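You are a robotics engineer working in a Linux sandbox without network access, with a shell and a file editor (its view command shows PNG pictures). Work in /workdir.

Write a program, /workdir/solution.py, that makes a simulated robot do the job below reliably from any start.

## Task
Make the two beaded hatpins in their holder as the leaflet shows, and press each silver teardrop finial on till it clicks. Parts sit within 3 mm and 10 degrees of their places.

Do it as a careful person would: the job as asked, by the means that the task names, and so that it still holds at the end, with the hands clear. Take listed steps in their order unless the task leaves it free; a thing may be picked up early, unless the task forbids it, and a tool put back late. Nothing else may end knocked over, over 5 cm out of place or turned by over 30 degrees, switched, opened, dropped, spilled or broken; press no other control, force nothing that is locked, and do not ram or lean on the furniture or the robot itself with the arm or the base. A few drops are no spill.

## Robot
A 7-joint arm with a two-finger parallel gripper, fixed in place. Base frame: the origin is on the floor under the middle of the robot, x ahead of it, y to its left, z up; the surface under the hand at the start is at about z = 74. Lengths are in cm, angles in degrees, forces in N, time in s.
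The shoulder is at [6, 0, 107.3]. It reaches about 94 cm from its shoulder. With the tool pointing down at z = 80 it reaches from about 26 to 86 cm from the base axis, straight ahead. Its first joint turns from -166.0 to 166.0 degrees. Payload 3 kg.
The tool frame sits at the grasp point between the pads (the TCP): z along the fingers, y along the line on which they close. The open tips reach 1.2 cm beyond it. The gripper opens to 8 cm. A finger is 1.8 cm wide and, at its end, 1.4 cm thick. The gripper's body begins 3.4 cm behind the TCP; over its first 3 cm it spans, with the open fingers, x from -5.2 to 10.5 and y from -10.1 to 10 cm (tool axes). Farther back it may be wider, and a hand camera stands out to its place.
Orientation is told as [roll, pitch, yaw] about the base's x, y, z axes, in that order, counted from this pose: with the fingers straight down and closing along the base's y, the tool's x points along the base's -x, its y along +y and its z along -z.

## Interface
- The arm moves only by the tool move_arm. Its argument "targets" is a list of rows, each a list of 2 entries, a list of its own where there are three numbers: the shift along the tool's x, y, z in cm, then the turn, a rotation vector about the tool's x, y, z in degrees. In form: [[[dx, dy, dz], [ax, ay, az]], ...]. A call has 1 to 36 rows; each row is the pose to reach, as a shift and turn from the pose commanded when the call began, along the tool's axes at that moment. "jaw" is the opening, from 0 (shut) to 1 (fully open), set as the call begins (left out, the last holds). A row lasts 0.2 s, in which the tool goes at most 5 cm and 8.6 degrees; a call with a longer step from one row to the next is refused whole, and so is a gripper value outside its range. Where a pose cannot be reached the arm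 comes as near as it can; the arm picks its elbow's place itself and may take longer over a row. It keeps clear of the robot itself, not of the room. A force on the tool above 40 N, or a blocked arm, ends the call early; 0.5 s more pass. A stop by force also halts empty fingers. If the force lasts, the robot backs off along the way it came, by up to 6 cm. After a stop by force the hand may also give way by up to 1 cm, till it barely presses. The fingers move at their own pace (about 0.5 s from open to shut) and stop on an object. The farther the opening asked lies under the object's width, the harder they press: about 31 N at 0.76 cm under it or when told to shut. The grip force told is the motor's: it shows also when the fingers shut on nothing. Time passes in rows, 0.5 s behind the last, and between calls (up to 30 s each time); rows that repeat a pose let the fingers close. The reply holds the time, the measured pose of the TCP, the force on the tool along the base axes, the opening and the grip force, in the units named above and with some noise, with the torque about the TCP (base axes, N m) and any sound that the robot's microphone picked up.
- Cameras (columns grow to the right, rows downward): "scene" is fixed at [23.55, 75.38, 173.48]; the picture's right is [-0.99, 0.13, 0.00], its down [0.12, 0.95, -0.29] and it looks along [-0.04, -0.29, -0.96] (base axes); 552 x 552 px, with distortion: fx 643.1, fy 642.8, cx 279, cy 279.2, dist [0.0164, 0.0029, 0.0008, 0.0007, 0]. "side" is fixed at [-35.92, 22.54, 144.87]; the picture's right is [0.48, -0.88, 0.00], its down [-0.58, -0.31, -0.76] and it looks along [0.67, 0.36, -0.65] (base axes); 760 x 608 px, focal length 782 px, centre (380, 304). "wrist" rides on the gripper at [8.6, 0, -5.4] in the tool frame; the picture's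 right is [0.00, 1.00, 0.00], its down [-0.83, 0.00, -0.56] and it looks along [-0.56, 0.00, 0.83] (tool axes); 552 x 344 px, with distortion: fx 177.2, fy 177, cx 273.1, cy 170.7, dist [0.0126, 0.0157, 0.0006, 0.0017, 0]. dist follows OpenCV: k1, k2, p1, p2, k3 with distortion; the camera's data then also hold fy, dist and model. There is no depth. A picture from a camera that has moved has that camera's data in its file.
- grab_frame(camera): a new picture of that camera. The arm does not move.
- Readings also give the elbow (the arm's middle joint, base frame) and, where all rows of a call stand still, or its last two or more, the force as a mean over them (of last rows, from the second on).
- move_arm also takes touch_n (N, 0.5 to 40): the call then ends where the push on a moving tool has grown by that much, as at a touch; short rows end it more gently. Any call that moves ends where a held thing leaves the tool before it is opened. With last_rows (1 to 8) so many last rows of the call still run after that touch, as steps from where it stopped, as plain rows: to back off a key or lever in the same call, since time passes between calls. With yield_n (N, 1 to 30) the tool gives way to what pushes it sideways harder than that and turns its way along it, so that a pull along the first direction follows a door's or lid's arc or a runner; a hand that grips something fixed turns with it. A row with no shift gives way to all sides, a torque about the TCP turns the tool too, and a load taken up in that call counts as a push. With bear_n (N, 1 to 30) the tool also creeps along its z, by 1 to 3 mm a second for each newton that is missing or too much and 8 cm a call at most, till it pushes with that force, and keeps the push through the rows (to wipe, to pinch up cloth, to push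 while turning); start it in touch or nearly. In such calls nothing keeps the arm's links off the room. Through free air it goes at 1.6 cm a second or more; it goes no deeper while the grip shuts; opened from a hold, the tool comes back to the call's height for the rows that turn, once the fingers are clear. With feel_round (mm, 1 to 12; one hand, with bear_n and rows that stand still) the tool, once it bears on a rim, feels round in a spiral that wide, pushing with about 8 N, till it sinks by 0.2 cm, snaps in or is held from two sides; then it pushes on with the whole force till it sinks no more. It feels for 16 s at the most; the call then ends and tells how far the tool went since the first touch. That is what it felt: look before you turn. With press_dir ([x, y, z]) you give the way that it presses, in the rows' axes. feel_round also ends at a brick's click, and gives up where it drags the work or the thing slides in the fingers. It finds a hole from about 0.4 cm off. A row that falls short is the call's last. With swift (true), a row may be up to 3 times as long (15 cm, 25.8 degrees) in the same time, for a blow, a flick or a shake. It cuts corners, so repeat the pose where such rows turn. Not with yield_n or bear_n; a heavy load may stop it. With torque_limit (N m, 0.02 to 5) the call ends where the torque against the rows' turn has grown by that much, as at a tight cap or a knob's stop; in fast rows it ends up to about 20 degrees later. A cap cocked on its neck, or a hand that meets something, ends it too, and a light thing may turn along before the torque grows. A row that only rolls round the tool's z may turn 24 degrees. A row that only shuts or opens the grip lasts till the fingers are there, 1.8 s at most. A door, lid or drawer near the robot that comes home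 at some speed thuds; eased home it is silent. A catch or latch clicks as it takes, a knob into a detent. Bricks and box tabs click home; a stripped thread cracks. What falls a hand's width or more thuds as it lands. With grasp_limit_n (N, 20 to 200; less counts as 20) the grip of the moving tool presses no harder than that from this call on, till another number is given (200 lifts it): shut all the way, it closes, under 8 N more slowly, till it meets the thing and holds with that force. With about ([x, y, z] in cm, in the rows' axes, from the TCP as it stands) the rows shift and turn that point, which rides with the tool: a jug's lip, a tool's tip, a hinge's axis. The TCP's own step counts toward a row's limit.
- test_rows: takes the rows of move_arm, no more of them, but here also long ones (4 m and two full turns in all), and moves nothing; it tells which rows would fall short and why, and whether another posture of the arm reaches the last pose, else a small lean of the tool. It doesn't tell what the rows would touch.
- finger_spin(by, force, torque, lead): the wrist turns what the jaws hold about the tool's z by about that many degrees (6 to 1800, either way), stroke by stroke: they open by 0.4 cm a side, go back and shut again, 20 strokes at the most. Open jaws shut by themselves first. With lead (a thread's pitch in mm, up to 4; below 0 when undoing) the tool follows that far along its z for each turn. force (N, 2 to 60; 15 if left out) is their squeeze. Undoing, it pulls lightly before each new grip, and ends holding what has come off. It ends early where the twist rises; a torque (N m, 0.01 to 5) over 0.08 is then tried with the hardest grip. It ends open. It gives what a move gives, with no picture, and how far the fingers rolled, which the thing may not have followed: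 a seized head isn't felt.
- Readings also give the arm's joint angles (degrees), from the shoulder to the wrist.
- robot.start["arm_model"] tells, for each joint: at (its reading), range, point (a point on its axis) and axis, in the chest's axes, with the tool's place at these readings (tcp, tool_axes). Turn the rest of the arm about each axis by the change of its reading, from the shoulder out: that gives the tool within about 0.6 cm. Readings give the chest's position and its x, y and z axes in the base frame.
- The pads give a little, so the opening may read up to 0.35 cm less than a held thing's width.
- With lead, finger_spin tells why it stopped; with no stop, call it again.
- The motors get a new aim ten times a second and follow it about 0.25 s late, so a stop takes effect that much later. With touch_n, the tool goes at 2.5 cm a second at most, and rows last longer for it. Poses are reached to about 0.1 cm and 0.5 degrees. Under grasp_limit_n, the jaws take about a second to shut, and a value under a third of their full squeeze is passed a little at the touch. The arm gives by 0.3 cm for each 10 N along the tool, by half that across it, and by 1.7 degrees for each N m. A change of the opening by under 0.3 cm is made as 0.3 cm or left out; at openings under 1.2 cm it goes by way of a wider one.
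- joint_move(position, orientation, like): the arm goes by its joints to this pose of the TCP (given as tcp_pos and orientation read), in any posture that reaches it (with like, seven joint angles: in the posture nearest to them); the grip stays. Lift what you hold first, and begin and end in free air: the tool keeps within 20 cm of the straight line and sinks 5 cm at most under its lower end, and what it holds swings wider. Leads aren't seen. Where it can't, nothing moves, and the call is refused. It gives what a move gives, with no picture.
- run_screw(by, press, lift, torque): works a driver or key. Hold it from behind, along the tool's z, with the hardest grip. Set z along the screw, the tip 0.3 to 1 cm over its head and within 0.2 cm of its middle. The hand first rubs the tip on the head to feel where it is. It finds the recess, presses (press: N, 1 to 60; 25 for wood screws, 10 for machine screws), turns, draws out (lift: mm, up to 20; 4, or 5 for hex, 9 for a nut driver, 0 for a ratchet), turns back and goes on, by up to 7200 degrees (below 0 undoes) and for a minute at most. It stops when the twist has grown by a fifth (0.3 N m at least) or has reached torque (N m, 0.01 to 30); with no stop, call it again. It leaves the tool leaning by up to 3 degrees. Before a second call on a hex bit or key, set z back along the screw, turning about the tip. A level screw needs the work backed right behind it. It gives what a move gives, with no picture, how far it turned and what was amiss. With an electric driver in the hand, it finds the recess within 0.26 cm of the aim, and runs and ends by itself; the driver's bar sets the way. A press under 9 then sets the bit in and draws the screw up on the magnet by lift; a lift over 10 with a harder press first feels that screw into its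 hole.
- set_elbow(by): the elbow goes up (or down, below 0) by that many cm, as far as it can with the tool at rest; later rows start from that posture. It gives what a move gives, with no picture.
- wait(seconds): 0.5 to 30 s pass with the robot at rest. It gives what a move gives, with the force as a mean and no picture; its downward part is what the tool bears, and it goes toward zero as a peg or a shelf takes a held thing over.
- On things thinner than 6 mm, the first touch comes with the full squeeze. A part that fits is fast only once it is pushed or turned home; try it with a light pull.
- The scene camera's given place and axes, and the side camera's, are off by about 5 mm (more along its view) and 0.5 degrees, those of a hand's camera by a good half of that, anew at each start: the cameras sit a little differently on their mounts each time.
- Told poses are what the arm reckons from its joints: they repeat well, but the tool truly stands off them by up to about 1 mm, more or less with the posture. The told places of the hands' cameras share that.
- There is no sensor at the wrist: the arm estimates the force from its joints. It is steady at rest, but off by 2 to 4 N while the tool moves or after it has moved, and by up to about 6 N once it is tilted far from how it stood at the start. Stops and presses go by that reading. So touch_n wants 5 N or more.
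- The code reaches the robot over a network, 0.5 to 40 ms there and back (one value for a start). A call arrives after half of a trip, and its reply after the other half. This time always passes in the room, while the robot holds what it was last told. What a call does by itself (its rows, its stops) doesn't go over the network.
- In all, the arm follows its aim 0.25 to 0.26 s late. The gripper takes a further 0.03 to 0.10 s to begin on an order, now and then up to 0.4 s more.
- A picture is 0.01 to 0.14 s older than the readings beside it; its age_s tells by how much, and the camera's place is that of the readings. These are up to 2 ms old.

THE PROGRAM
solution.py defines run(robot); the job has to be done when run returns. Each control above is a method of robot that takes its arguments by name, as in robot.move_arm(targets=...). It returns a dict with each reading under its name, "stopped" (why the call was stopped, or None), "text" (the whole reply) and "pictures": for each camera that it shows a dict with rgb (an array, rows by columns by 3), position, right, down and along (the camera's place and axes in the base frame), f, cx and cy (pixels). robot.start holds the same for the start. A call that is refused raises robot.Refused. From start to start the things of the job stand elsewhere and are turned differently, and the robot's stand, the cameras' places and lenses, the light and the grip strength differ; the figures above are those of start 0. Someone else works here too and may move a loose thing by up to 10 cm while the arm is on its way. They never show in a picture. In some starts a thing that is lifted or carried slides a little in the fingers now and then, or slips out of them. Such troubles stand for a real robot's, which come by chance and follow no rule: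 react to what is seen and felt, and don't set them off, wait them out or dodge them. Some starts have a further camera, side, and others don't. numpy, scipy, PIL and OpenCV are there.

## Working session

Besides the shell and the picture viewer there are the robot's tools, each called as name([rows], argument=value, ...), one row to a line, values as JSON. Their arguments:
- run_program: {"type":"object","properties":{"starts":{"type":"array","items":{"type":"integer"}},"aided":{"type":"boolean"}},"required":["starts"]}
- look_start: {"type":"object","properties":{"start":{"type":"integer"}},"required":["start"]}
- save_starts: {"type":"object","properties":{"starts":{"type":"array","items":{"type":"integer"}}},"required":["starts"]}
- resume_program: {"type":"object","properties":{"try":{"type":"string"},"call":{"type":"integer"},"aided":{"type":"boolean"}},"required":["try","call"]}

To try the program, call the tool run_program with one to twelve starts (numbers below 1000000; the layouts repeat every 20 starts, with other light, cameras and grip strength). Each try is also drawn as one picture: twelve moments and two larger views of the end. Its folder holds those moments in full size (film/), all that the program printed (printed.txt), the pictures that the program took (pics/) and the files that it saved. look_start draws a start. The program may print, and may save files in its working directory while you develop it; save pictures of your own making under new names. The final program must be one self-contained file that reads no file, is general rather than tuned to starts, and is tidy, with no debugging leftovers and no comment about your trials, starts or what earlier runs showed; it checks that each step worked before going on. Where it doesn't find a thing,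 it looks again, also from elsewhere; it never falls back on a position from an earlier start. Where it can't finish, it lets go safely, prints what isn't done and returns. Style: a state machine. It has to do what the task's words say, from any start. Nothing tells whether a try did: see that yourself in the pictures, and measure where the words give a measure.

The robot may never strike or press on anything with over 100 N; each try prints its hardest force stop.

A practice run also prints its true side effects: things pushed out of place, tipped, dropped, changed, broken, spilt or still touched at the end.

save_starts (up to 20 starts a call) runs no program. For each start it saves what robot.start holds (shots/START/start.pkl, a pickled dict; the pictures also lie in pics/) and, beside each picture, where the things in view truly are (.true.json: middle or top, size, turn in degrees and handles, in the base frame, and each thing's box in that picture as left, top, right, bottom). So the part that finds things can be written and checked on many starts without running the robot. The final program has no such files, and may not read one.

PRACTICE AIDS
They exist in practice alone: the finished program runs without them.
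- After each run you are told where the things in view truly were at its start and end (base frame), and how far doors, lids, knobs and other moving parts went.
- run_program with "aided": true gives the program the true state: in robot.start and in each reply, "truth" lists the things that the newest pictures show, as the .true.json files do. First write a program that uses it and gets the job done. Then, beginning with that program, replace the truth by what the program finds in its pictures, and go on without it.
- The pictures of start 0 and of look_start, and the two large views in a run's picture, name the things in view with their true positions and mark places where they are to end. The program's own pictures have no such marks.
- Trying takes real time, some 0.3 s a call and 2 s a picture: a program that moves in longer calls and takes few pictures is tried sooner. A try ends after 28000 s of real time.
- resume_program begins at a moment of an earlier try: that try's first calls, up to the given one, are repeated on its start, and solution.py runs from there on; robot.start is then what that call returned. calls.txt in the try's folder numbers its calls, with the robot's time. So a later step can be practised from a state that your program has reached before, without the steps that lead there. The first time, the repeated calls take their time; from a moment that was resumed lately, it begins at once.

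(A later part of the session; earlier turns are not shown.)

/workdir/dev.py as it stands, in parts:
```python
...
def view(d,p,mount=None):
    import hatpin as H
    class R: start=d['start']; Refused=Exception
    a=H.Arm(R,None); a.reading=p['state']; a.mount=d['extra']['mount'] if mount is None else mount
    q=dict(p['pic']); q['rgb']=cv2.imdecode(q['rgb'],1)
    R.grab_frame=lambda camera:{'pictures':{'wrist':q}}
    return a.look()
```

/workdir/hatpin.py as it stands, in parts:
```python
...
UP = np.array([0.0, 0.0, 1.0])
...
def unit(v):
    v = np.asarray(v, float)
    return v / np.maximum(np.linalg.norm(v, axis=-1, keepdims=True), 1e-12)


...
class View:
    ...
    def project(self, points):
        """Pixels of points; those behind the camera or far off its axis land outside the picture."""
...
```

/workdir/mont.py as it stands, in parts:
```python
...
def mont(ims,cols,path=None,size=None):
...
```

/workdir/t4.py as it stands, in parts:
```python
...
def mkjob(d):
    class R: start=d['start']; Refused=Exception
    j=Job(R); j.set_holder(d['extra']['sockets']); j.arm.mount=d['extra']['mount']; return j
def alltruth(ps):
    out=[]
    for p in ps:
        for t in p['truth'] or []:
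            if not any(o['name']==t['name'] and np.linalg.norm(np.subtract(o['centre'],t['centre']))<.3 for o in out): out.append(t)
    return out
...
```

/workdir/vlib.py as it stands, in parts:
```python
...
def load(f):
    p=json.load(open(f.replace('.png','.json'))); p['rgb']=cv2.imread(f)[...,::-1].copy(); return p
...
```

run_program(starts=[1,4,5,7,9,10,11,12,13,19], aided=true)

```text
start 1: the program ran to its end; ended at 155 s after 117 calls; force stops 0; side effects: none; picture: runs/010_start1/film.png
truly, at the start (base frame, cm): hatpin middle [47.3, 57.5, 80.8], turned 99.0 degrees; fluted bead middle [28.6, 41.5, 74.4], turned -2.0 degrees; faceted bead middle [3.2, 70.8, 75.0], turned 65.0 degrees; glass pearl middle [23.8, 37.0, 74.7], turned -114.0 degrees; barrel bead middle [24.8, 62.1, 74.8], turned -67.0 degrees; hatpin middle [52.9, 58.5, 80.8], turned 99.0 degrees; barrel bead middle [36.0, 35.8, 74.8], turned 141.0 degrees; fluted bead middle [15.8, 37.3, 74.4], turned -177.0 degrees; faceted bead middle [41.7, 41.0, 75.0], turned -37.0 degrees; glass pearl middle [30.7, 61.8, 74.7], turned -136.0 degrees; teardrop finial middle [52.6, 48.0, 75.4], turned -173.0 degrees; teardrop finial middle [41.0, 59.5, 74.6], turned 14.0 degrees; spare green bead middle [4.5, 51.5, 75.8], turned 90.0 degrees; bead board middle [9.5, 52.0, 74.6], turned 0.0 degrees; bluebell charm middle [-5.5, 54.7, 75.4], turned 0.0 degrees; acorn nut middle [-3.7, 45.2, 75.7], turned 90.0 degrees
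truly, at the end (base frame, cm): hatpin middle [47.3, 57.5, 80.8], turned 99.0 degrees; fluted bead middle [28.6, 41.5, 74.4], turned -2.0 degrees; faceted bead middle [3.2, 70.8, 75.0], turned 65.0 degrees; glass pearl middle [23.8, 37.0, 74.7], turned -114.0 degrees; barrel bead middle [24.8, 62.1, 74.8], turned -67.0 degrees; hatpin middle [52.9, 58.5, 80.8], turned 99.0 degrees; barrel bead middle [36.0, 35.8, 74.8], turned 141.0 degrees; fluted bead middle [15.8, 37.3, 74.4], turned -177.0 degrees; faceted bead middle [41.7, 41.0, 75.0], turned -37.0 degrees; glass pearl middle [30.7, 61.8, 74.7], turned -136.0 degrees; teardrop finial middle [52.6, 48.0, 75.4], turned -173.0 degrees; teardrop finial middle [41.0, 59.5, 74.6], turned 14.0 degrees; hatpin holder middle [29.5, 53.5, 76.8], turned 0.0 degrees; pin board middle [50.8, 54.6, 75.8], turned 9.0 degrees; hatpin leaflet middle [29.6, 75.9, 87.3], turned 0.0 degrees; bead board middle [9.5, 52.0, 74.6], turned 0.0 degrees
calib 8 [ 0.16 -0.   -0.07] [ 0.06 -0.5   0.17] [[25.85 53.5  79.6 ]
 [33.05 53.49 79.6 ]] 0.014
49 0 8

start 4: the program ran to its end; ended at 156 s after 116 calls; force stops 0; side effects: none; picture: runs/010_start4/film.png
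truly, at the start (base frame, cm): hatpin middle [73.8, 23.8, 80.8], turned 47.0 degrees; fluted bead middle [53.1, 40.6, 74.4], turned 87.0 degrees; faceted bead middle [59.6, 40.1, 75.0], turned 40.0 degrees; glass pearl middle [48.4, 30.0, 74.7], turned 7.0 degrees; barrel bead middle [48.9, 21.4, 74.8], turned 42.0 degrees; hatpin middle [77.9, 19.9, 80.8], turned 47.0 degrees; barrel bead middle [36.4, 41.8, 75.6], turned -107.0 degrees; fluted bead middle [41.2, 41.9, 75.2], turned 25.0 degrees; faceted bead middle [50.4, 53.1, 75.0], turned -23.0 degrees; glass pearl middle [57.7, 43.7, 74.7], turned 62.0 degrees; teardrop finial middle [49.7, 44.7, 75.4], turned -143.0 degrees; teardrop finial middle [58.5, 17.8, 74.6], turned -166.0 degrees; acorn nut middle [25.0, 44.3, 75.7], turned 45.0 degrees; acorn nut middle [24.6, 49.1, 75.7], turned 45.0 degrees; acorn nut middle [29.3, 48.7, 75.7], turned 45.0 degrees; acorn nut middle [29.0, 53.5, 75.7], turned 45.0 degrees
truly, at the end (base frame, cm): hatpin middle [73.8, 23.8, 80.8], turned 47.0 degrees; fluted bead middle [53.1, 40.6, 74.4], turned 87.0 degrees; faceted bead middle [59.6, 40.1, 75.0], turned 40.0 degrees; glass pearl middle [48.4, 30.0, 74.7], turned 7.0 degrees; barrel bead middle [48.9, 21.4, 74.8], turned 42.0 degrees; hatpin middle [77.9, 19.9, 80.8], turned 47.0 degrees; barrel bead middle [36.4, 41.8, 75.6], turned -107.0 degrees; fluted bead middle [41.2, 41.9, 75.2], turned 25.0 degrees; faceted bead middle [50.4, 53.1, 75.0], turned -23.0 degrees; glass pearl middle [57.7, 43.7, 74.7], turned 62.0 degrees; teardrop finial middle [49.7, 44.7, 75.4], turned -143.0 degrees; teardrop finial middle [58.5, 17.8, 74.6], turned -166.0 degrees; hatpin holder middle [58.7, 31.1, 76.8], turned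 -45.0 degrees; pin board middle [73.6, 19.3, 75.8], turned -43.0 degrees; bead board middle [41.7, 44.6, 74.6], turned -50.0 degrees; hatpin leaflet middle [74.7, 46.8, 87.3], turned -45.0 degrees
calib 8 [-0.08 -0.07 -0.4 ] [-0.26  0.17 -0.33] [[56.17 33.57 79.65]
 [61.31 28.48 79.65]] 0.021
50 0 8

start 5: the program ran to its end; ended at 165 s after 119 calls; force stops 0; side effects: none; picture: runs/010_start5/film.png
truly, at the start (base frame, cm): hatpin middle [52.0, 18.7, 80.8], turned 58.0 degrees; fluted bead middle [21.7, 50.4, 74.4], turned 104.0 degrees; faceted bead middle [49.7, 44.5, 75.0], turned -134.0 degrees; glass pearl middle [36.1, 48.0, 75.5], turned 112.0 degrees; barrel bead middle [36.3, 35.6, 74.8], turned 70.0 degrees; hatpin middle [56.8, 15.8, 80.8], turned 58.0 degrees; barrel bead middle [30.0, 34.2, 74.8], turned 95.0 degrees; fluted bead middle [38.3, 19.0, 74.4], turned 0.0 degrees; faceted bead middle [41.6, 55.9, 75.0], turned 144.0 degrees; glass pearl middle [18.0, 35.7, 74.7], turned 21.0 degrees; teardrop finial middle [61.5, 10.3, 74.6], turned 157.0 degrees; teardrop finial middle [54.5, 20.1, 75.4], turned 168.0 degrees; acorn nut middle [14.4, 47.9, 75.7], turned 45.0 degrees; acorn nut middle [18.7, 52.3, 75.7], turned 45.0 degrees; acorn nut middle [14.0, 52.6, 75.7], turned 45.0 degrees; acorn nut middle [18.4, 57.0, 75.7], turned 45.0 degrees
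truly, at the end (base frame, cm): hatpin middle [52.0, 18.7, 80.8], turned 58.0 degrees; fluted bead middle [21.7, 50.4, 74.4], turned 104.0 degrees; faceted bead middle [49.7, 44.5, 75.0], turned -134.0 degrees; glass pearl middle [30.4, 41.3, 75.5], turned 115.0 degrees; barrel bead middle [36.3, 35.6, 74.8], turned 70.0 degrees; hatpin middle [56.8, 15.8, 80.8], turned 58.0 degrees; barrel bead middle [30.0, 34.2, 74.8], turned 95.0 degrees; fluted bead middle [38.3, 19.0, 74.4], turned 0.0 degrees; faceted bead middle [41.6, 55.9, 75.0], turned 144.0 degrees; glass pearl middle [18.0, 35.7, 74.7], turned 21.0 degrees; teardrop finial middle [61.5, 10.3, 74.6], turned 157.0 degrees; teardrop finial middle [54.5, 20.1, 75.4], turned 168.0 degrees; pin board middle [52.7, 14.3, 75.8], turned -32.0 degrees; hatpin holder middle [48.1, 34.6, 76.8], turned -45.0 degrees; hatpin leaflet middle [69.6, 43.4, 87.3], turned -44.0 degrees; bead board middle [32.9, 47.7, 74.6], turned -45.0 degrees
calib 8 [ 0.15 -0.01  0.26] [-0.04 -0.18 -0.72] [[45.55 37.26 79.62]
 [50.68 32.2  79.62]] 0.015
49 0 9

start 7: the program ran to its end; ended at 158 s after 118 calls; force stops 0; side effects: none; picture: runs/010_start7/film.png
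truly, at the start (base frame, cm): hatpin middle [44.7, 68.5, 80.8], turned 82.0 degrees; fluted bead middle [12.3, 78.1, 74.4], turned 28.0 degrees; faceted bead middle [26.0, 76.8, 75.0], turned -11.0 degrees; glass pearl middle [30.5, 57.3, 74.7], turned 54.0 degrees; barrel bead middle [22.0, 78.1, 74.8], turned 32.0 degrees; hatpin middle [50.2, 67.7, 80.8], turned 82.0 degrees; barrel bead middle [17.2, 78.6, 74.8], turned -160.0 degrees; fluted bead middle [-0.8, 72.3, 74.4], turned -32.0 degrees; faceted bead middle [1.9, 78.7, 75.0], turned 146.0 degrees; glass pearl middle [34.1, 51.6, 74.7], turned -156.0 degrees; teardrop finial middle [49.4, 76.9, 74.6], turned -6.0 degrees; teardrop finial middle [48.1, 73.3, 74.6], turned 101.0 degrees; acorn nut middle [-3.7, 54.0, 75.7], turned 90.0 degrees; hatpin holder middle [29.5, 68.5, 76.8], turned 0.0 degrees
truly, at the end (base frame, cm): hatpin middle [44.7, 68.5, 80.8], turned 82.0 degrees; fluted bead middle [12.3, 78.1, 74.4], turned 28.0 degrees; faceted bead middle [26.0, 76.8, 75.0], turned -11.0 degrees; glass pearl middle [30.5, 57.3, 74.7], turned 54.0 degrees; barrel bead middle [22.0, 78.1, 74.8], turned 32.0 degrees; hatpin middle [50.2, 67.7, 80.8], turned 82.0 degrees; barrel bead middle [17.2, 78.6, 74.8], turned -160.0 degrees; fluted bead middle [-0.8, 72.3, 74.4], turned -32.0 degrees; faceted bead middle [1.9, 78.7, 75.0], turned 146.0 degrees; glass pearl middle [34.1, 51.6, 74.7], turned -156.0 degrees; teardrop finial middle [49.4, 76.9, 74.6], turned -6.0 degrees; teardrop finial middle [48.1, 73.3, 74.6], turned 101.0 degrees; pin board middle [47.1, 64.7, 75.8], turned -8.0 degrees; hatpin holder middle [29.5, 68.5, 76.8], turned 0.0 degrees; hatpin leaflet middle [30.8, 91.4, 87.3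], turned -1.0 degrees; bead board middle [9.5, 67.0, 74.6], turned 0.0 degrees
calib 8 [-0.    0.02 -0.28] [0.19 0.23 0.2 ] [[25.81 68.56 79.62]
 [32.98 68.57 79.63]] 0.014
48 1 8

start 9: the program ran to its end; ended at 157 s after 118 calls; force stops 0; side effects: none; picture: runs/010_start9/film.png
truly, at the start (base frame, cm): hatpin middle [68.5, 27.1, 80.8], turned 56.0 degrees; fluted bead middle [53.6, 20.2, 74.4], turned -6.0 degrees; faceted bead middle [47.7, 49.1, 75.0], turned -53.0 degrees; glass pearl middle [33.4, 40.0, 75.5], turned -81.0 degrees; barrel bead middle [48.3, 68.5, 74.8], turned 14.0 degrees; hatpin middle [73.1, 24.0, 80.8], turned 56.0 degrees; barrel bead middle [59.8, 14.5, 74.8], turned -32.0 degrees; fluted bead middle [38.1, 45.7, 75.2], turned 179.0 degrees; faceted bead middle [45.7, 20.6, 75.0], turned 174.0 degrees; glass pearl middle [54.1, 46.2, 74.7], turned -127.0 degrees; teardrop finial middle [59.6, 44.2, 74.6], turned 29.0 degrees; teardrop finial middle [63.4, 8.1, 74.6], turned 135.0 degrees; spare green bead middle [31.3, 44.6, 75.8], turned 43.0 degrees; acorn nut middle [25.8, 52.3, 75.7], turned 45.0 degrees; bead board middle [35.1, 41.3, 74.6], turned -47.0 degrees; acorn nut middle [21.4, 47.9, 75.7], turned 45.0 degrees
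truly, at the end (base frame, cm): hatpin middle [68.5, 27.1, 80.8], turned 56.0 degrees; fluted bead middle [53.6, 20.2, 74.4], turned -6.0 degrees; faceted bead middle [47.7, 49.1, 75.0], turned -53.0 degrees; glass pearl middle [33.4, 40.0, 75.5], turned -81.0 degrees; barrel bead middle [48.3, 68.5, 74.8], turned 14.0 degrees; hatpin middle [73.1, 24.0, 80.8], turned 56.0 degrees; barrel bead middle [59.8, 14.5, 74.8], turned -32.0 degrees; fluted bead middle [38.1, 45.7, 75.2], turned 179.0 degrees; faceted bead middle [45.7, 20.6, 75.0], turned 174.0 degrees; glass pearl middle [54.1, 46.2, 74.7], turned -127.0 degrees; teardrop finial middle [59.6, 44.2, 74.6], turned 29.0 degrees; teardrop finial middle [63.4, 8.1, 74.6], turned 135.0 degrees; pin board middle [69.0, 22.6, 75.8], turned -34.0 degrees; hatpin holder middle [55.2, 34.6, 76.8], turned -45.0 degrees; hatpin leaflet middle [71.1, 50.6, 87.3], turned -45.0 degrees; bead board middle [35.1, 41.3, 74.6], turned -47.0 degrees
calib 8 [-0.08  0.12  0.21] [-0.01 -0.08 -0.02] [[52.65 37.12 79.63]
 [57.75 32.   79.63]] 0.013
49 0 8

start 10: the program ran to its end; ended at 165 s after 121 calls; force stops 0; side effects: none; picture: runs/010_start10/film.png
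truly, at the start (base frame, cm): hatpin middle [37.9, 60.6, 80.8], turned 93.0 degrees; fluted bead middle [22.1, 44.0, 74.4], turned 167.0 degrees; faceted bead middle [23.0, 51.0, 75.0], turned 169.0 degrees; glass pearl middle [9.5, 70.6, 74.8], turned -25.0 degrees; barrel bead middle [11.0, 59.7, 75.6], turned -145.0 degrees; hatpin middle [43.5, 60.8, 80.8], turned 93.0 degrees; barrel bead middle [-2.2, 79.8, 74.8], turned 62.0 degrees; fluted bead middle [1.6, 72.9, 74.4], turned -52.0 degrees; faceted bead middle [29.9, 55.4, 75.0], turned 34.0 degrees; glass pearl middle [29.7, 46.7, 74.7], turned -26.0 degrees; teardrop finial middle [37.4, 71.1, 74.6], turned 13.0 degrees; teardrop finial middle [31.2, 50.9, 74.6], turned 0.0 degrees; hatpin holder middle [24.5, 63.5, 76.8], turned 0.0 degrees; bead board middle [4.1, 60.8, 74.6], turned -1.0 degrees; spare green bead middle [-0.9, 60.4, 75.8], turned 89.0 degrees; acorn nut middle [-8.7, 55.2, 75.7], turned 90.0 degrees
truly, at the end (base frame, cm): hatpin middle [37.9, 60.6, 80.8], turned 93.0 degrees; fluted bead middle [22.1, 44.0, 74.4], turned 167.0 degrees; faceted bead middle [23.0, 51.0, 75.0], turned 169.0 degrees; glass pearl middle [9.5, 70.6, 74.8], turned -25.0 degrees; barrel bead middle [7.6, 65.2, 75.6], turned -145.0 degrees; hatpin middle [43.5, 60.8, 80.8], turned 93.0 degrees; barrel bead middle [-2.2, 79.8, 74.8], turned 62.0 degrees; fluted bead middle [1.6, 72.9, 74.4], turned -52.0 degrees; faceted bead middle [29.9, 55.4, 75.0], turned 34.0 degrees; glass pearl middle [29.7, 46.7, 74.7], turned -26.0 degrees; teardrop finial middle [37.4, 71.1, 74.6], turned 13.0 degrees; teardrop finial middle [31.2, 50.9, 74.6], turned 0.0 degrees; pin board middle [41.0, 57.3, 75.8], turned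 3.0 degrees; hatpin holder middle [24.5, 63.5, 76.8], turned 0.0 degrees; bead board middle [4.1, 60.8, 74.6], turned -1.0 degrees; spare green bead middle [-0.9, 60.4, 75.8], turned 89.0 degrees
calib 8 [ 0.05  0.   -0.08] [-0.38  0.38  0.27] [[20.93 63.51 79.65]
 [28.13 63.49 79.65]] 0.011
50 0 9

start 11: the program ran to its end; ended at 144 s after 112 calls; force stops 0; side effects: none; picture: runs/010_start11/film.png
truly, at the start (base frame, cm): hatpin middle [42.8, 69.7, 80.8], turned 92.0 degrees; fluted bead middle [17.5, 64.0, 74.7], turned -98.0 degrees; faceted bead middle [7.2, 49.4, 75.0], turned 179.0 degrees; glass pearl middle [27.6, 60.6, 74.7], turned 20.0 degrees; barrel bead middle [13.2, 50.7, 74.8], turned 6.0 degrees; hatpin middle [48.4, 69.9, 80.8], turned 92.0 degrees; barrel bead middle [35.4, 49.8, 74.8], turned 20.0 degrees; fluted bead middle [25.9, 49.4, 74.4], turned 9.0 degrees; faceted bead middle [35.1, 57.4, 75.0], turned 106.0 degrees; glass pearl middle [26.6, 76.0, 74.7], turned 82.0 degrees; teardrop finial middle [56.4, 62.1, 74.6], turned 164.0 degrees; teardrop finial middle [40.8, 57.1, 74.5], turned -110.0 degrees; hatpin holder middle [29.5, 68.5, 76.8], turned 0.0 degrees; pin board middle [45.9, 66.4, 75.8], turned 2.0 degrees; bead board middle [9.6, 67.7, 74.6], turned -3.0 degrees; acorn nut middle [-3.7, 54.0, 75.7], turned 90.0 degrees
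truly, at the end (base frame, cm): hatpin middle [42.8, 69.7, 80.8], turned 92.0 degrees; fluted bead middle [17.5, 64.0, 74.7], turned -98.0 degrees; faceted bead middle [7.2, 49.4, 75.0], turned 179.0 degrees; glass pearl middle [27.6, 60.6, 74.7], turned 20.0 degrees; barrel bead middle [13.2, 50.7, 74.8], turned 6.0 degrees; hatpin middle [48.4, 69.9, 80.8], turned 92.0 degrees; barrel bead middle [35.4, 49.8, 74.8], turned 20.0 degrees; fluted bead middle [25.9, 49.4, 74.4], turned 9.0 degrees; faceted bead middle [35.1, 57.4, 75.0], turned 106.0 degrees; glass pearl middle [26.6, 76.0, 74.7], turned 82.0 degrees; teardrop finial middle [59.2, 66.4, 74.6], turned -86.0 degrees; teardrop finial middle [40.8, 57.1, 74.5], turned -110.0 degrees; pin board middle [45.9, 66.4, 75.8], turned 2.0 degrees; hatpin holder middle [29.5, 68.5, 76.8], turned 0.0 degrees; hatpin leaflet middle [31.0, 89.3, 87.3], turned 3.0 degrees; bead board middle [9.6, 67.7, 74.6], turned -3.0 degrees
calib 8 [0.13 0.32 0.13] [-0.2   0.18 -0.25] [[25.76 68.48 79.57]
 [32.94 68.48 79.57]] 0.016
52 0 9

start 12: the program ran to its end; ended at 154 s after 114 calls; force stops 0; side effects: none; picture: runs/010_start12/film.png
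truly, at the start (base frame, cm): hatpin middle [39.4, 62.3, 80.8], turned 97.0 degrees; fluted bead middle [7.0, 70.1, 75.2], turned 124.0 degrees; faceted bead middle [-1.0, 74.8, 75.0], turned -96.0 degrees; glass pearl middle [14.0, 44.0, 74.7], turned 66.0 degrees; barrel bead middle [19.7, 42.9, 74.8], turned 79.0 degrees; hatpin middle [44.9, 63.0, 80.8], turned 97.0 degrees; barrel bead middle [13.9, 53.8, 74.8], turned -105.0 degrees; fluted bead middle [-4.1, 48.9, 74.4], turned 62.0 degrees; faceted bead middle [18.5, 46.5, 75.0], turned 92.0 degrees; glass pearl middle [28.2, 54.7, 74.7], turned 179.0 degrees; teardrop finial middle [30.6, 69.6, 74.6], turned -38.0 degrees; teardrop finial middle [17.6, 51.6, 74.6], turned -176.0 degrees; pin board middle [42.7, 59.3, 75.8], turned 7.0 degrees; hatpin holder middle [24.5, 63.5, 76.8], turned 0.0 degrees
truly, at the end (base frame, cm): hatpin middle [39.4, 62.3, 80.8], turned 97.0 degrees; fluted bead middle [7.0, 70.1, 75.2], turned 124.0 degrees; faceted bead middle [-1.0, 74.8, 75.0], turned -96.0 degrees; glass pearl middle [14.0, 44.0, 74.7], turned 66.0 degrees; barrel bead middle [19.7, 42.9, 74.8], turned 79.0 degrees; hatpin middle [44.9, 63.0, 80.8], turned 97.0 degrees; barrel bead middle [13.9, 53.8, 74.8], turned -105.0 degrees; fluted bead middle [-4.1, 48.9, 74.4], turned 62.0 degrees; faceted bead middle [26.9, 42.0, 75.0], turned 95.0 degrees; glass pearl middle [28.2, 54.7, 74.7], turned 179.0 degrees; teardrop finial middle [30.6, 69.6, 74.6], turned -38.0 degrees; teardrop finial middle [17.6, 51.6, 74.6], turned -176.0 degrees; hatpin holder middle [24.5, 63.5, 76.8], turned 0.0 degrees; bead board middle [4.5, 62.0, 74.6], turned 0.0 degrees; spare green bead middle [-0.5, 61.5, 75.8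], turned 90.0 degrees; acorn nut middle [-8.7, 49.0, 75.7], turned 90.0 degrees
calib 8 [ 0.05 -0.12  0.01] [-0.33  0.17 -0.15] [[20.88 63.53 79.62]
 [28.09 63.52 79.62]] 0.02
49 0 8

start 13: the program ran to its end; ended at 147 s after 115 calls; force stops 0; side effects: none; picture: runs/010_start13/film.png
truly, at the start (base frame, cm): hatpin middle [39.2, 50.6, 80.8], turned 107.0 degrees; fluted bead middle [26.7, 49.2, 74.4], turned 14.0 degrees; faceted bead middle [37.2, 63.1, 75.0], turned -50.0 degrees; glass pearl middle [2.1, 49.7, 75.5], turned 64.0 degrees; barrel bead middle [15.9, 65.8, 74.8], turned 164.0 degrees; hatpin middle [44.5, 52.3, 80.8], turned 107.0 degrees; barrel bead middle [17.1, 37.9, 74.8], turned -58.0 degrees; fluted bead middle [15.3, 51.2, 74.4], turned 173.0 degrees; faceted bead middle [-0.6, 68.9, 75.0], turned 56.0 degrees; glass pearl middle [18.6, 46.1, 74.7], turned -60.0 degrees; teardrop finial middle [30.0, 40.7, 74.6], turned 113.0 degrees; teardrop finial middle [51.6, 69.4, 74.6], turned -119.0 degrees; pin board middle [43.0, 48.2, 75.8], turned 17.0 degrees; hatpin holder middle [24.5, 58.5, 76.8], turned 0.0 degrees; bead board middle [4.5, 57.0, 74.6], turned 0.0 degrees
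truly, at the end (base frame, cm): hatpin middle [39.2, 50.6, 80.8], turned 107.0 degrees; fluted bead middle [26.7, 49.2, 74.4], turned 14.0 degrees; faceted bead middle [37.2, 63.1, 75.0], turned -50.0 degrees; glass pearl middle [2.1, 49.7, 75.5], turned 64.0 degrees; barrel bead middle [15.9, 65.8, 74.8], turned 164.0 degrees; hatpin middle [44.5, 52.3, 80.8], turned 107.0 degrees; barrel bead middle [17.1, 37.9, 74.8], turned -58.0 degrees; fluted bead middle [15.3, 51.2, 74.4], turned 173.0 degrees; faceted bead middle [-0.6, 68.9, 75.0], turned 56.0 degrees; glass pearl middle [18.6, 46.1, 74.7], turned -60.0 degrees; teardrop finial middle [30.0, 40.7, 74.6], turned 113.0 degrees; teardrop finial middle [51.6, 69.4, 74.6], turned -119.0 degrees; pin board middle [43.0, 48.2, 75.8], turned 17.0 degrees; hatpin holder middle [24.5, 58.5, 76.8], turned 0.0 degrees; hatpin leaflet middle [20.2, 82.1, 87.3], turned 0.0 degrees
calib 8 [-0.2  -0.12  0.52] [-0.2   0.27 -0.21] [[20.89 58.48 79.6 ]
 [28.11 58.52 79.6 ]] 0.018
52 0 9

start 19: the program ran to its end; ended at 143 s after 112 calls; force stops 0; side effects: none; picture: runs/010_start19/film.png
truly, at the start (base frame, cm): hatpin middle [71.4, 16.4, 80.8], turned 42.0 degrees; fluted bead middle [47.0, 25.2, 74.4], turned 58.0 degrees; faceted bead middle [67.0, 23.7, 75.0], turned 72.0 degrees; glass pearl middle [28.0, 25.6, 74.7], turned -26.0 degrees; barrel bead middle [38.5, 28.5, 74.8], turned 9.0 degrees; hatpin middle [75.2, 12.3, 80.8], turned 42.0 degrees; barrel bead middle [53.9, 39.3, 74.8], turned -170.0 degrees; fluted bead middle [58.2, 38.5, 74.4], turned 61.0 degrees; faceted bead middle [35.8, 51.2, 75.0], turned 139.0 degrees; glass pearl middle [39.8, 48.7, 75.5],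 turned -164.0 degrees; teardrop finial middle [44.0, 28.7, 74.6], turned 53.0 degrees; teardrop finial middle [40.5, 25.3, 74.6], turned 125.0 degrees; acorn nut middle [21.4, 40.8, 75.7], turned 45.0 degrees; acorn nut middle [25.8, 45.2, 75.7], turned 45.0 degrees; acorn nut middle [21.1, 45.5, 75.7], turned 45.0 degrees; spare green bead middle [36.1, 43.8, 75.8], turned 45.0 degrees
truly, at the end (base frame, cm): hatpin middle [71.4, 16.4, 80.8], turned 42.0 degrees; fluted bead middle [47.0, 25.2, 74.4], turned 58.0 degrees; faceted bead middle [67.0, 23.7, 75.0], turned 72.0 degrees; glass pearl middle [28.0, 25.6, 74.7], turned -26.0 degrees; barrel bead middle [38.5, 28.5, 74.8], turned 9.0 degrees; hatpin middle [75.2, 12.3, 80.8], turned 42.0 degrees; barrel bead middle [53.9, 39.3, 74.8], turned -170.0 degrees; fluted bead middle [58.2, 38.5, 74.4], turned 61.0 degrees; faceted bead middle [35.8, 51.2, 75.0], turned 139.0 degrees; glass pearl middle [39.8, 48.7, 75.5], turned -164.0 degrees; teardrop finial middle [44.0, 28.7, 74.6], turned 53.0 degrees; teardrop finial middle [40.5, 25.3, 74.6], turned 125.0 degrees; hatpin holder middle [55.2, 27.6, 76.8], turned -45.0 degrees; bead board middle [40.0, 40.7, 74.6], turned -45.0 degrees; spare green bead middle [36.1, 43.8, 75.8], turned 45.0 degrees; acorn nut middle [21.4, 40.8, 75.7], turned 45.0 degrees
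calib 8 [ 0.36  0.08 -0.26] [-0.19 -0.01  0.5 ] [[52.61 30.12 79.62]
 [57.68 25.02 79.62]] 0.013
49 0 8
```

```bash
cd /workdir; python3 t4.py runs/010_start* | cut -c1-200
cat > t5.py <<'E'
from t4 import *
import vlib
def groups(d):
    G={}
    for p in d['pics']:
        if p['tag']: G.setdefault((p['tag'][0],tuple(p['tag'][1])),[]).append(p)
    return G
def offset(d):
    j=mkjob(d); T=alltruth(d['pics']); return [np.array(x['centre'])-j.holder.origin for x in T if 'holder' in x['name']][0]*[1,1,0]
def chip(v,c,half=1.5,n=96):
    s=unit(c-v.eye); e1=unit(np.cross(s,UP)); e2=np.cross(s,e1); g=np.linspace(-half,half,n); X,Y=np.meshgrid(g,g)
    uv=v.project(c+X[...,None]*e1+Y[...,None]*e2).astype(np.float32)
    im=cv2.remap(v.picture['rgb'],uv,None,cv2.INTER_CUBIC)
    return (255*(im[...,::-1]/255.)**0.7).astype(np.uint8).copy(),(lambda P:((((lambda q:np.stack([q@e1,q@e2],-1)/(q@s)[...,None])(P-v.eye))*np.linalg.norm(c-v.eye)+half)*(n-1)/(2*half)))
if __name__=='__main__':
    ims=[]
    for st in (1,4,5,10,11,19):
        d=dev.load(f'runs/010_start{st}'); off=offset(d)
        for (n,c),ps in sorted(groups(d).items()):
            if n!='hatpin': ims+=[chip(dev.view(d,p),np.array(c)-off,n=88)[0] for p in (ps+ps)[:2]]
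    mont(ims,20,'v/b.png')
E
python3 t5.py
```

```text
runs/010_start1 6 1.7 0.6 45
   bead board [-0.   -0.07] -0.1   pin board [ 0.04 -0.06] 0.3  leaflet [-0.   9.8 13.3] 0.2 [ 0.2 12.6  0. ]
   flut#2:0.1 face#3:0.5 glas#8:0.1 barr#0:0.2 barr#7:0.3 flut#5:0.1 face#1:0.6 glas#9:0.3 tear#12:0.3 tear#23:0.3 spar#4:0.5
runs/010_start10 6 1.7 0.6 45
   bead board [ 0.03 -0.  ] -0.4   pin board [ 0.04 -0.01] -0.3  leaflet [ 0.1  9.9 13.3] -0.2 [-0.2 12.7  0. ]
   flut#5:0.1 face#3:0.2 glas#8:0.4 barr#2:0.5 barr#6:0.4 flut#7:0.6 face#4:0.4 glas#10:0.2 tear#28:0.4 tear#30:0.2 spar#1:0.0
runs/010_start11 6 1.7 0.6 45
   bead board [-0.02 -0.05] -0.5   pin board [-0.04 -0.06] 0.2  leaflet [ 0.2 10.  13.3] 0.3 [ 1.8 10.8  0. ]
   flut#1:0.1 face#0:0.5 glas#7:0.1 barr#2:0.1 barr#6:0.3 flut#4:0.1 face#5:0.4 glas#8:0.1 tear#12:0.1 tear#41:0.4 spar#3:0.1
runs/010_start12 6 1.7 0.6 45
   bead board [-0.   -0.09] -0.0   pin board [ 0.   -0.05] 0.1  leaflet [-0.2  9.8 13.3] -0.4 [8.8 9.8 0. ]
   flut#4:0.2 face#3:0.4 glas#8:0.1 barr#1:0.0 barr#6:0.2 flut#9:0.3 face#11:0.5 glas#7:0.1 tear#12:0.6 tear#6:4.2 spar#2:0.0
runs/010_start13 6 1.7 0.6 45
   bead board [0.01 0.01] 0.3   pin board [0.06 0.07] 0.4  leaflet [ 0.3  9.7 13.3] 0.0 [-4.5 13.9  0. ]
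   flut#4:0.3 face#0:0.3 glas#22:0.3 barr#1:0.1 barr#8:0.3 flut#3:0.1 face#14:0.6 glas#13:0.2 tear#23:0.4 tear#2:0.5 spar#5:0.5
runs/010_start19 6 1.8 0.6 45
   bead board [-0.03 -0.04] -0.2   pin board [0.1  0.02] 0.5  leaflet [-0.3  9.6 13.3] -0.2 [ 0.2 12.9  0. ]
   flut#2:0.2 face#0:0.4 glas#14:0.1 barr#3:0.3 barr#5:0.2 flut#1:0.0 face#10:0.5 glas#32:0.3 tear#27:0.4 tear#35:0.4 spar#12:0.4
runs/010_start4 6 1.7 0.6 45
   bead board [-0.06 -0.08] 0.2   pin board [-0.06 -0.1 ] -0.2  leaflet [ 0.   9.6 13.3] -0.1 [ 0.2 12.8  0. ]
   flut#4:0.2 face#0:0.1 glas#7:0.1 barr#1:0.1 barr#13:0.1 flut#3:0.1 face#5:0.6 glas#8:0.3 tear#26:2.1 tear#20:0.5 spar#2:0.2
runs/010_start5 6 1.6 0.6 45
   bead board [-0.01 -0.04] 0.3   pin board [ 0.12 -0.13] 0.5  leaflet [-0.1  9.8 13.3] -0.3 [ 9.3 11.6  0. ]
   flut#3:0.3 face#0:0.2 glas#41:0.1 barr#1:0.3 barr#9:0.2 flut#4:0.4 face#5:0.7 glas#12:0.3 tear#2:0.2 tear#8:0.5 spar#7:0.5
runs/010_start7 6 1.6 0.6 45
   bead board [0.   0.05] 0.1   pin board [0.01 0.04] -0.2  leaflet [ 0.1 10.  13.3] -0.0 [ 1.  12.9  0. ]
   flut#4:0.3 face#0:0.3 glas#3:0.3 barr#1:0.1 barr#10:0.2 flut#5:0.4 face#9:0.9 glas#8:0.3 tear#12:0.3 tear#7:0.2 spar#2:0.1
runs/010_start9 6 1.6 0.6 45
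   bead board [ 0.06 -0.01] -0.1   pin board [ 0.05 -0.1 ] 0.0  leaflet [ 0.   9.8 13.3] -0.4 [-0.2 12.8  0. ]
   flut#5:0.2 face#0:0.2 glas#26:0.8 barr#4:0.4 barr#12:0.1 flut#3:0.2 face#2:0.4 glas#8:0.0 tear#19:0.3 tear#7:0.5 spar#1:0.2
```

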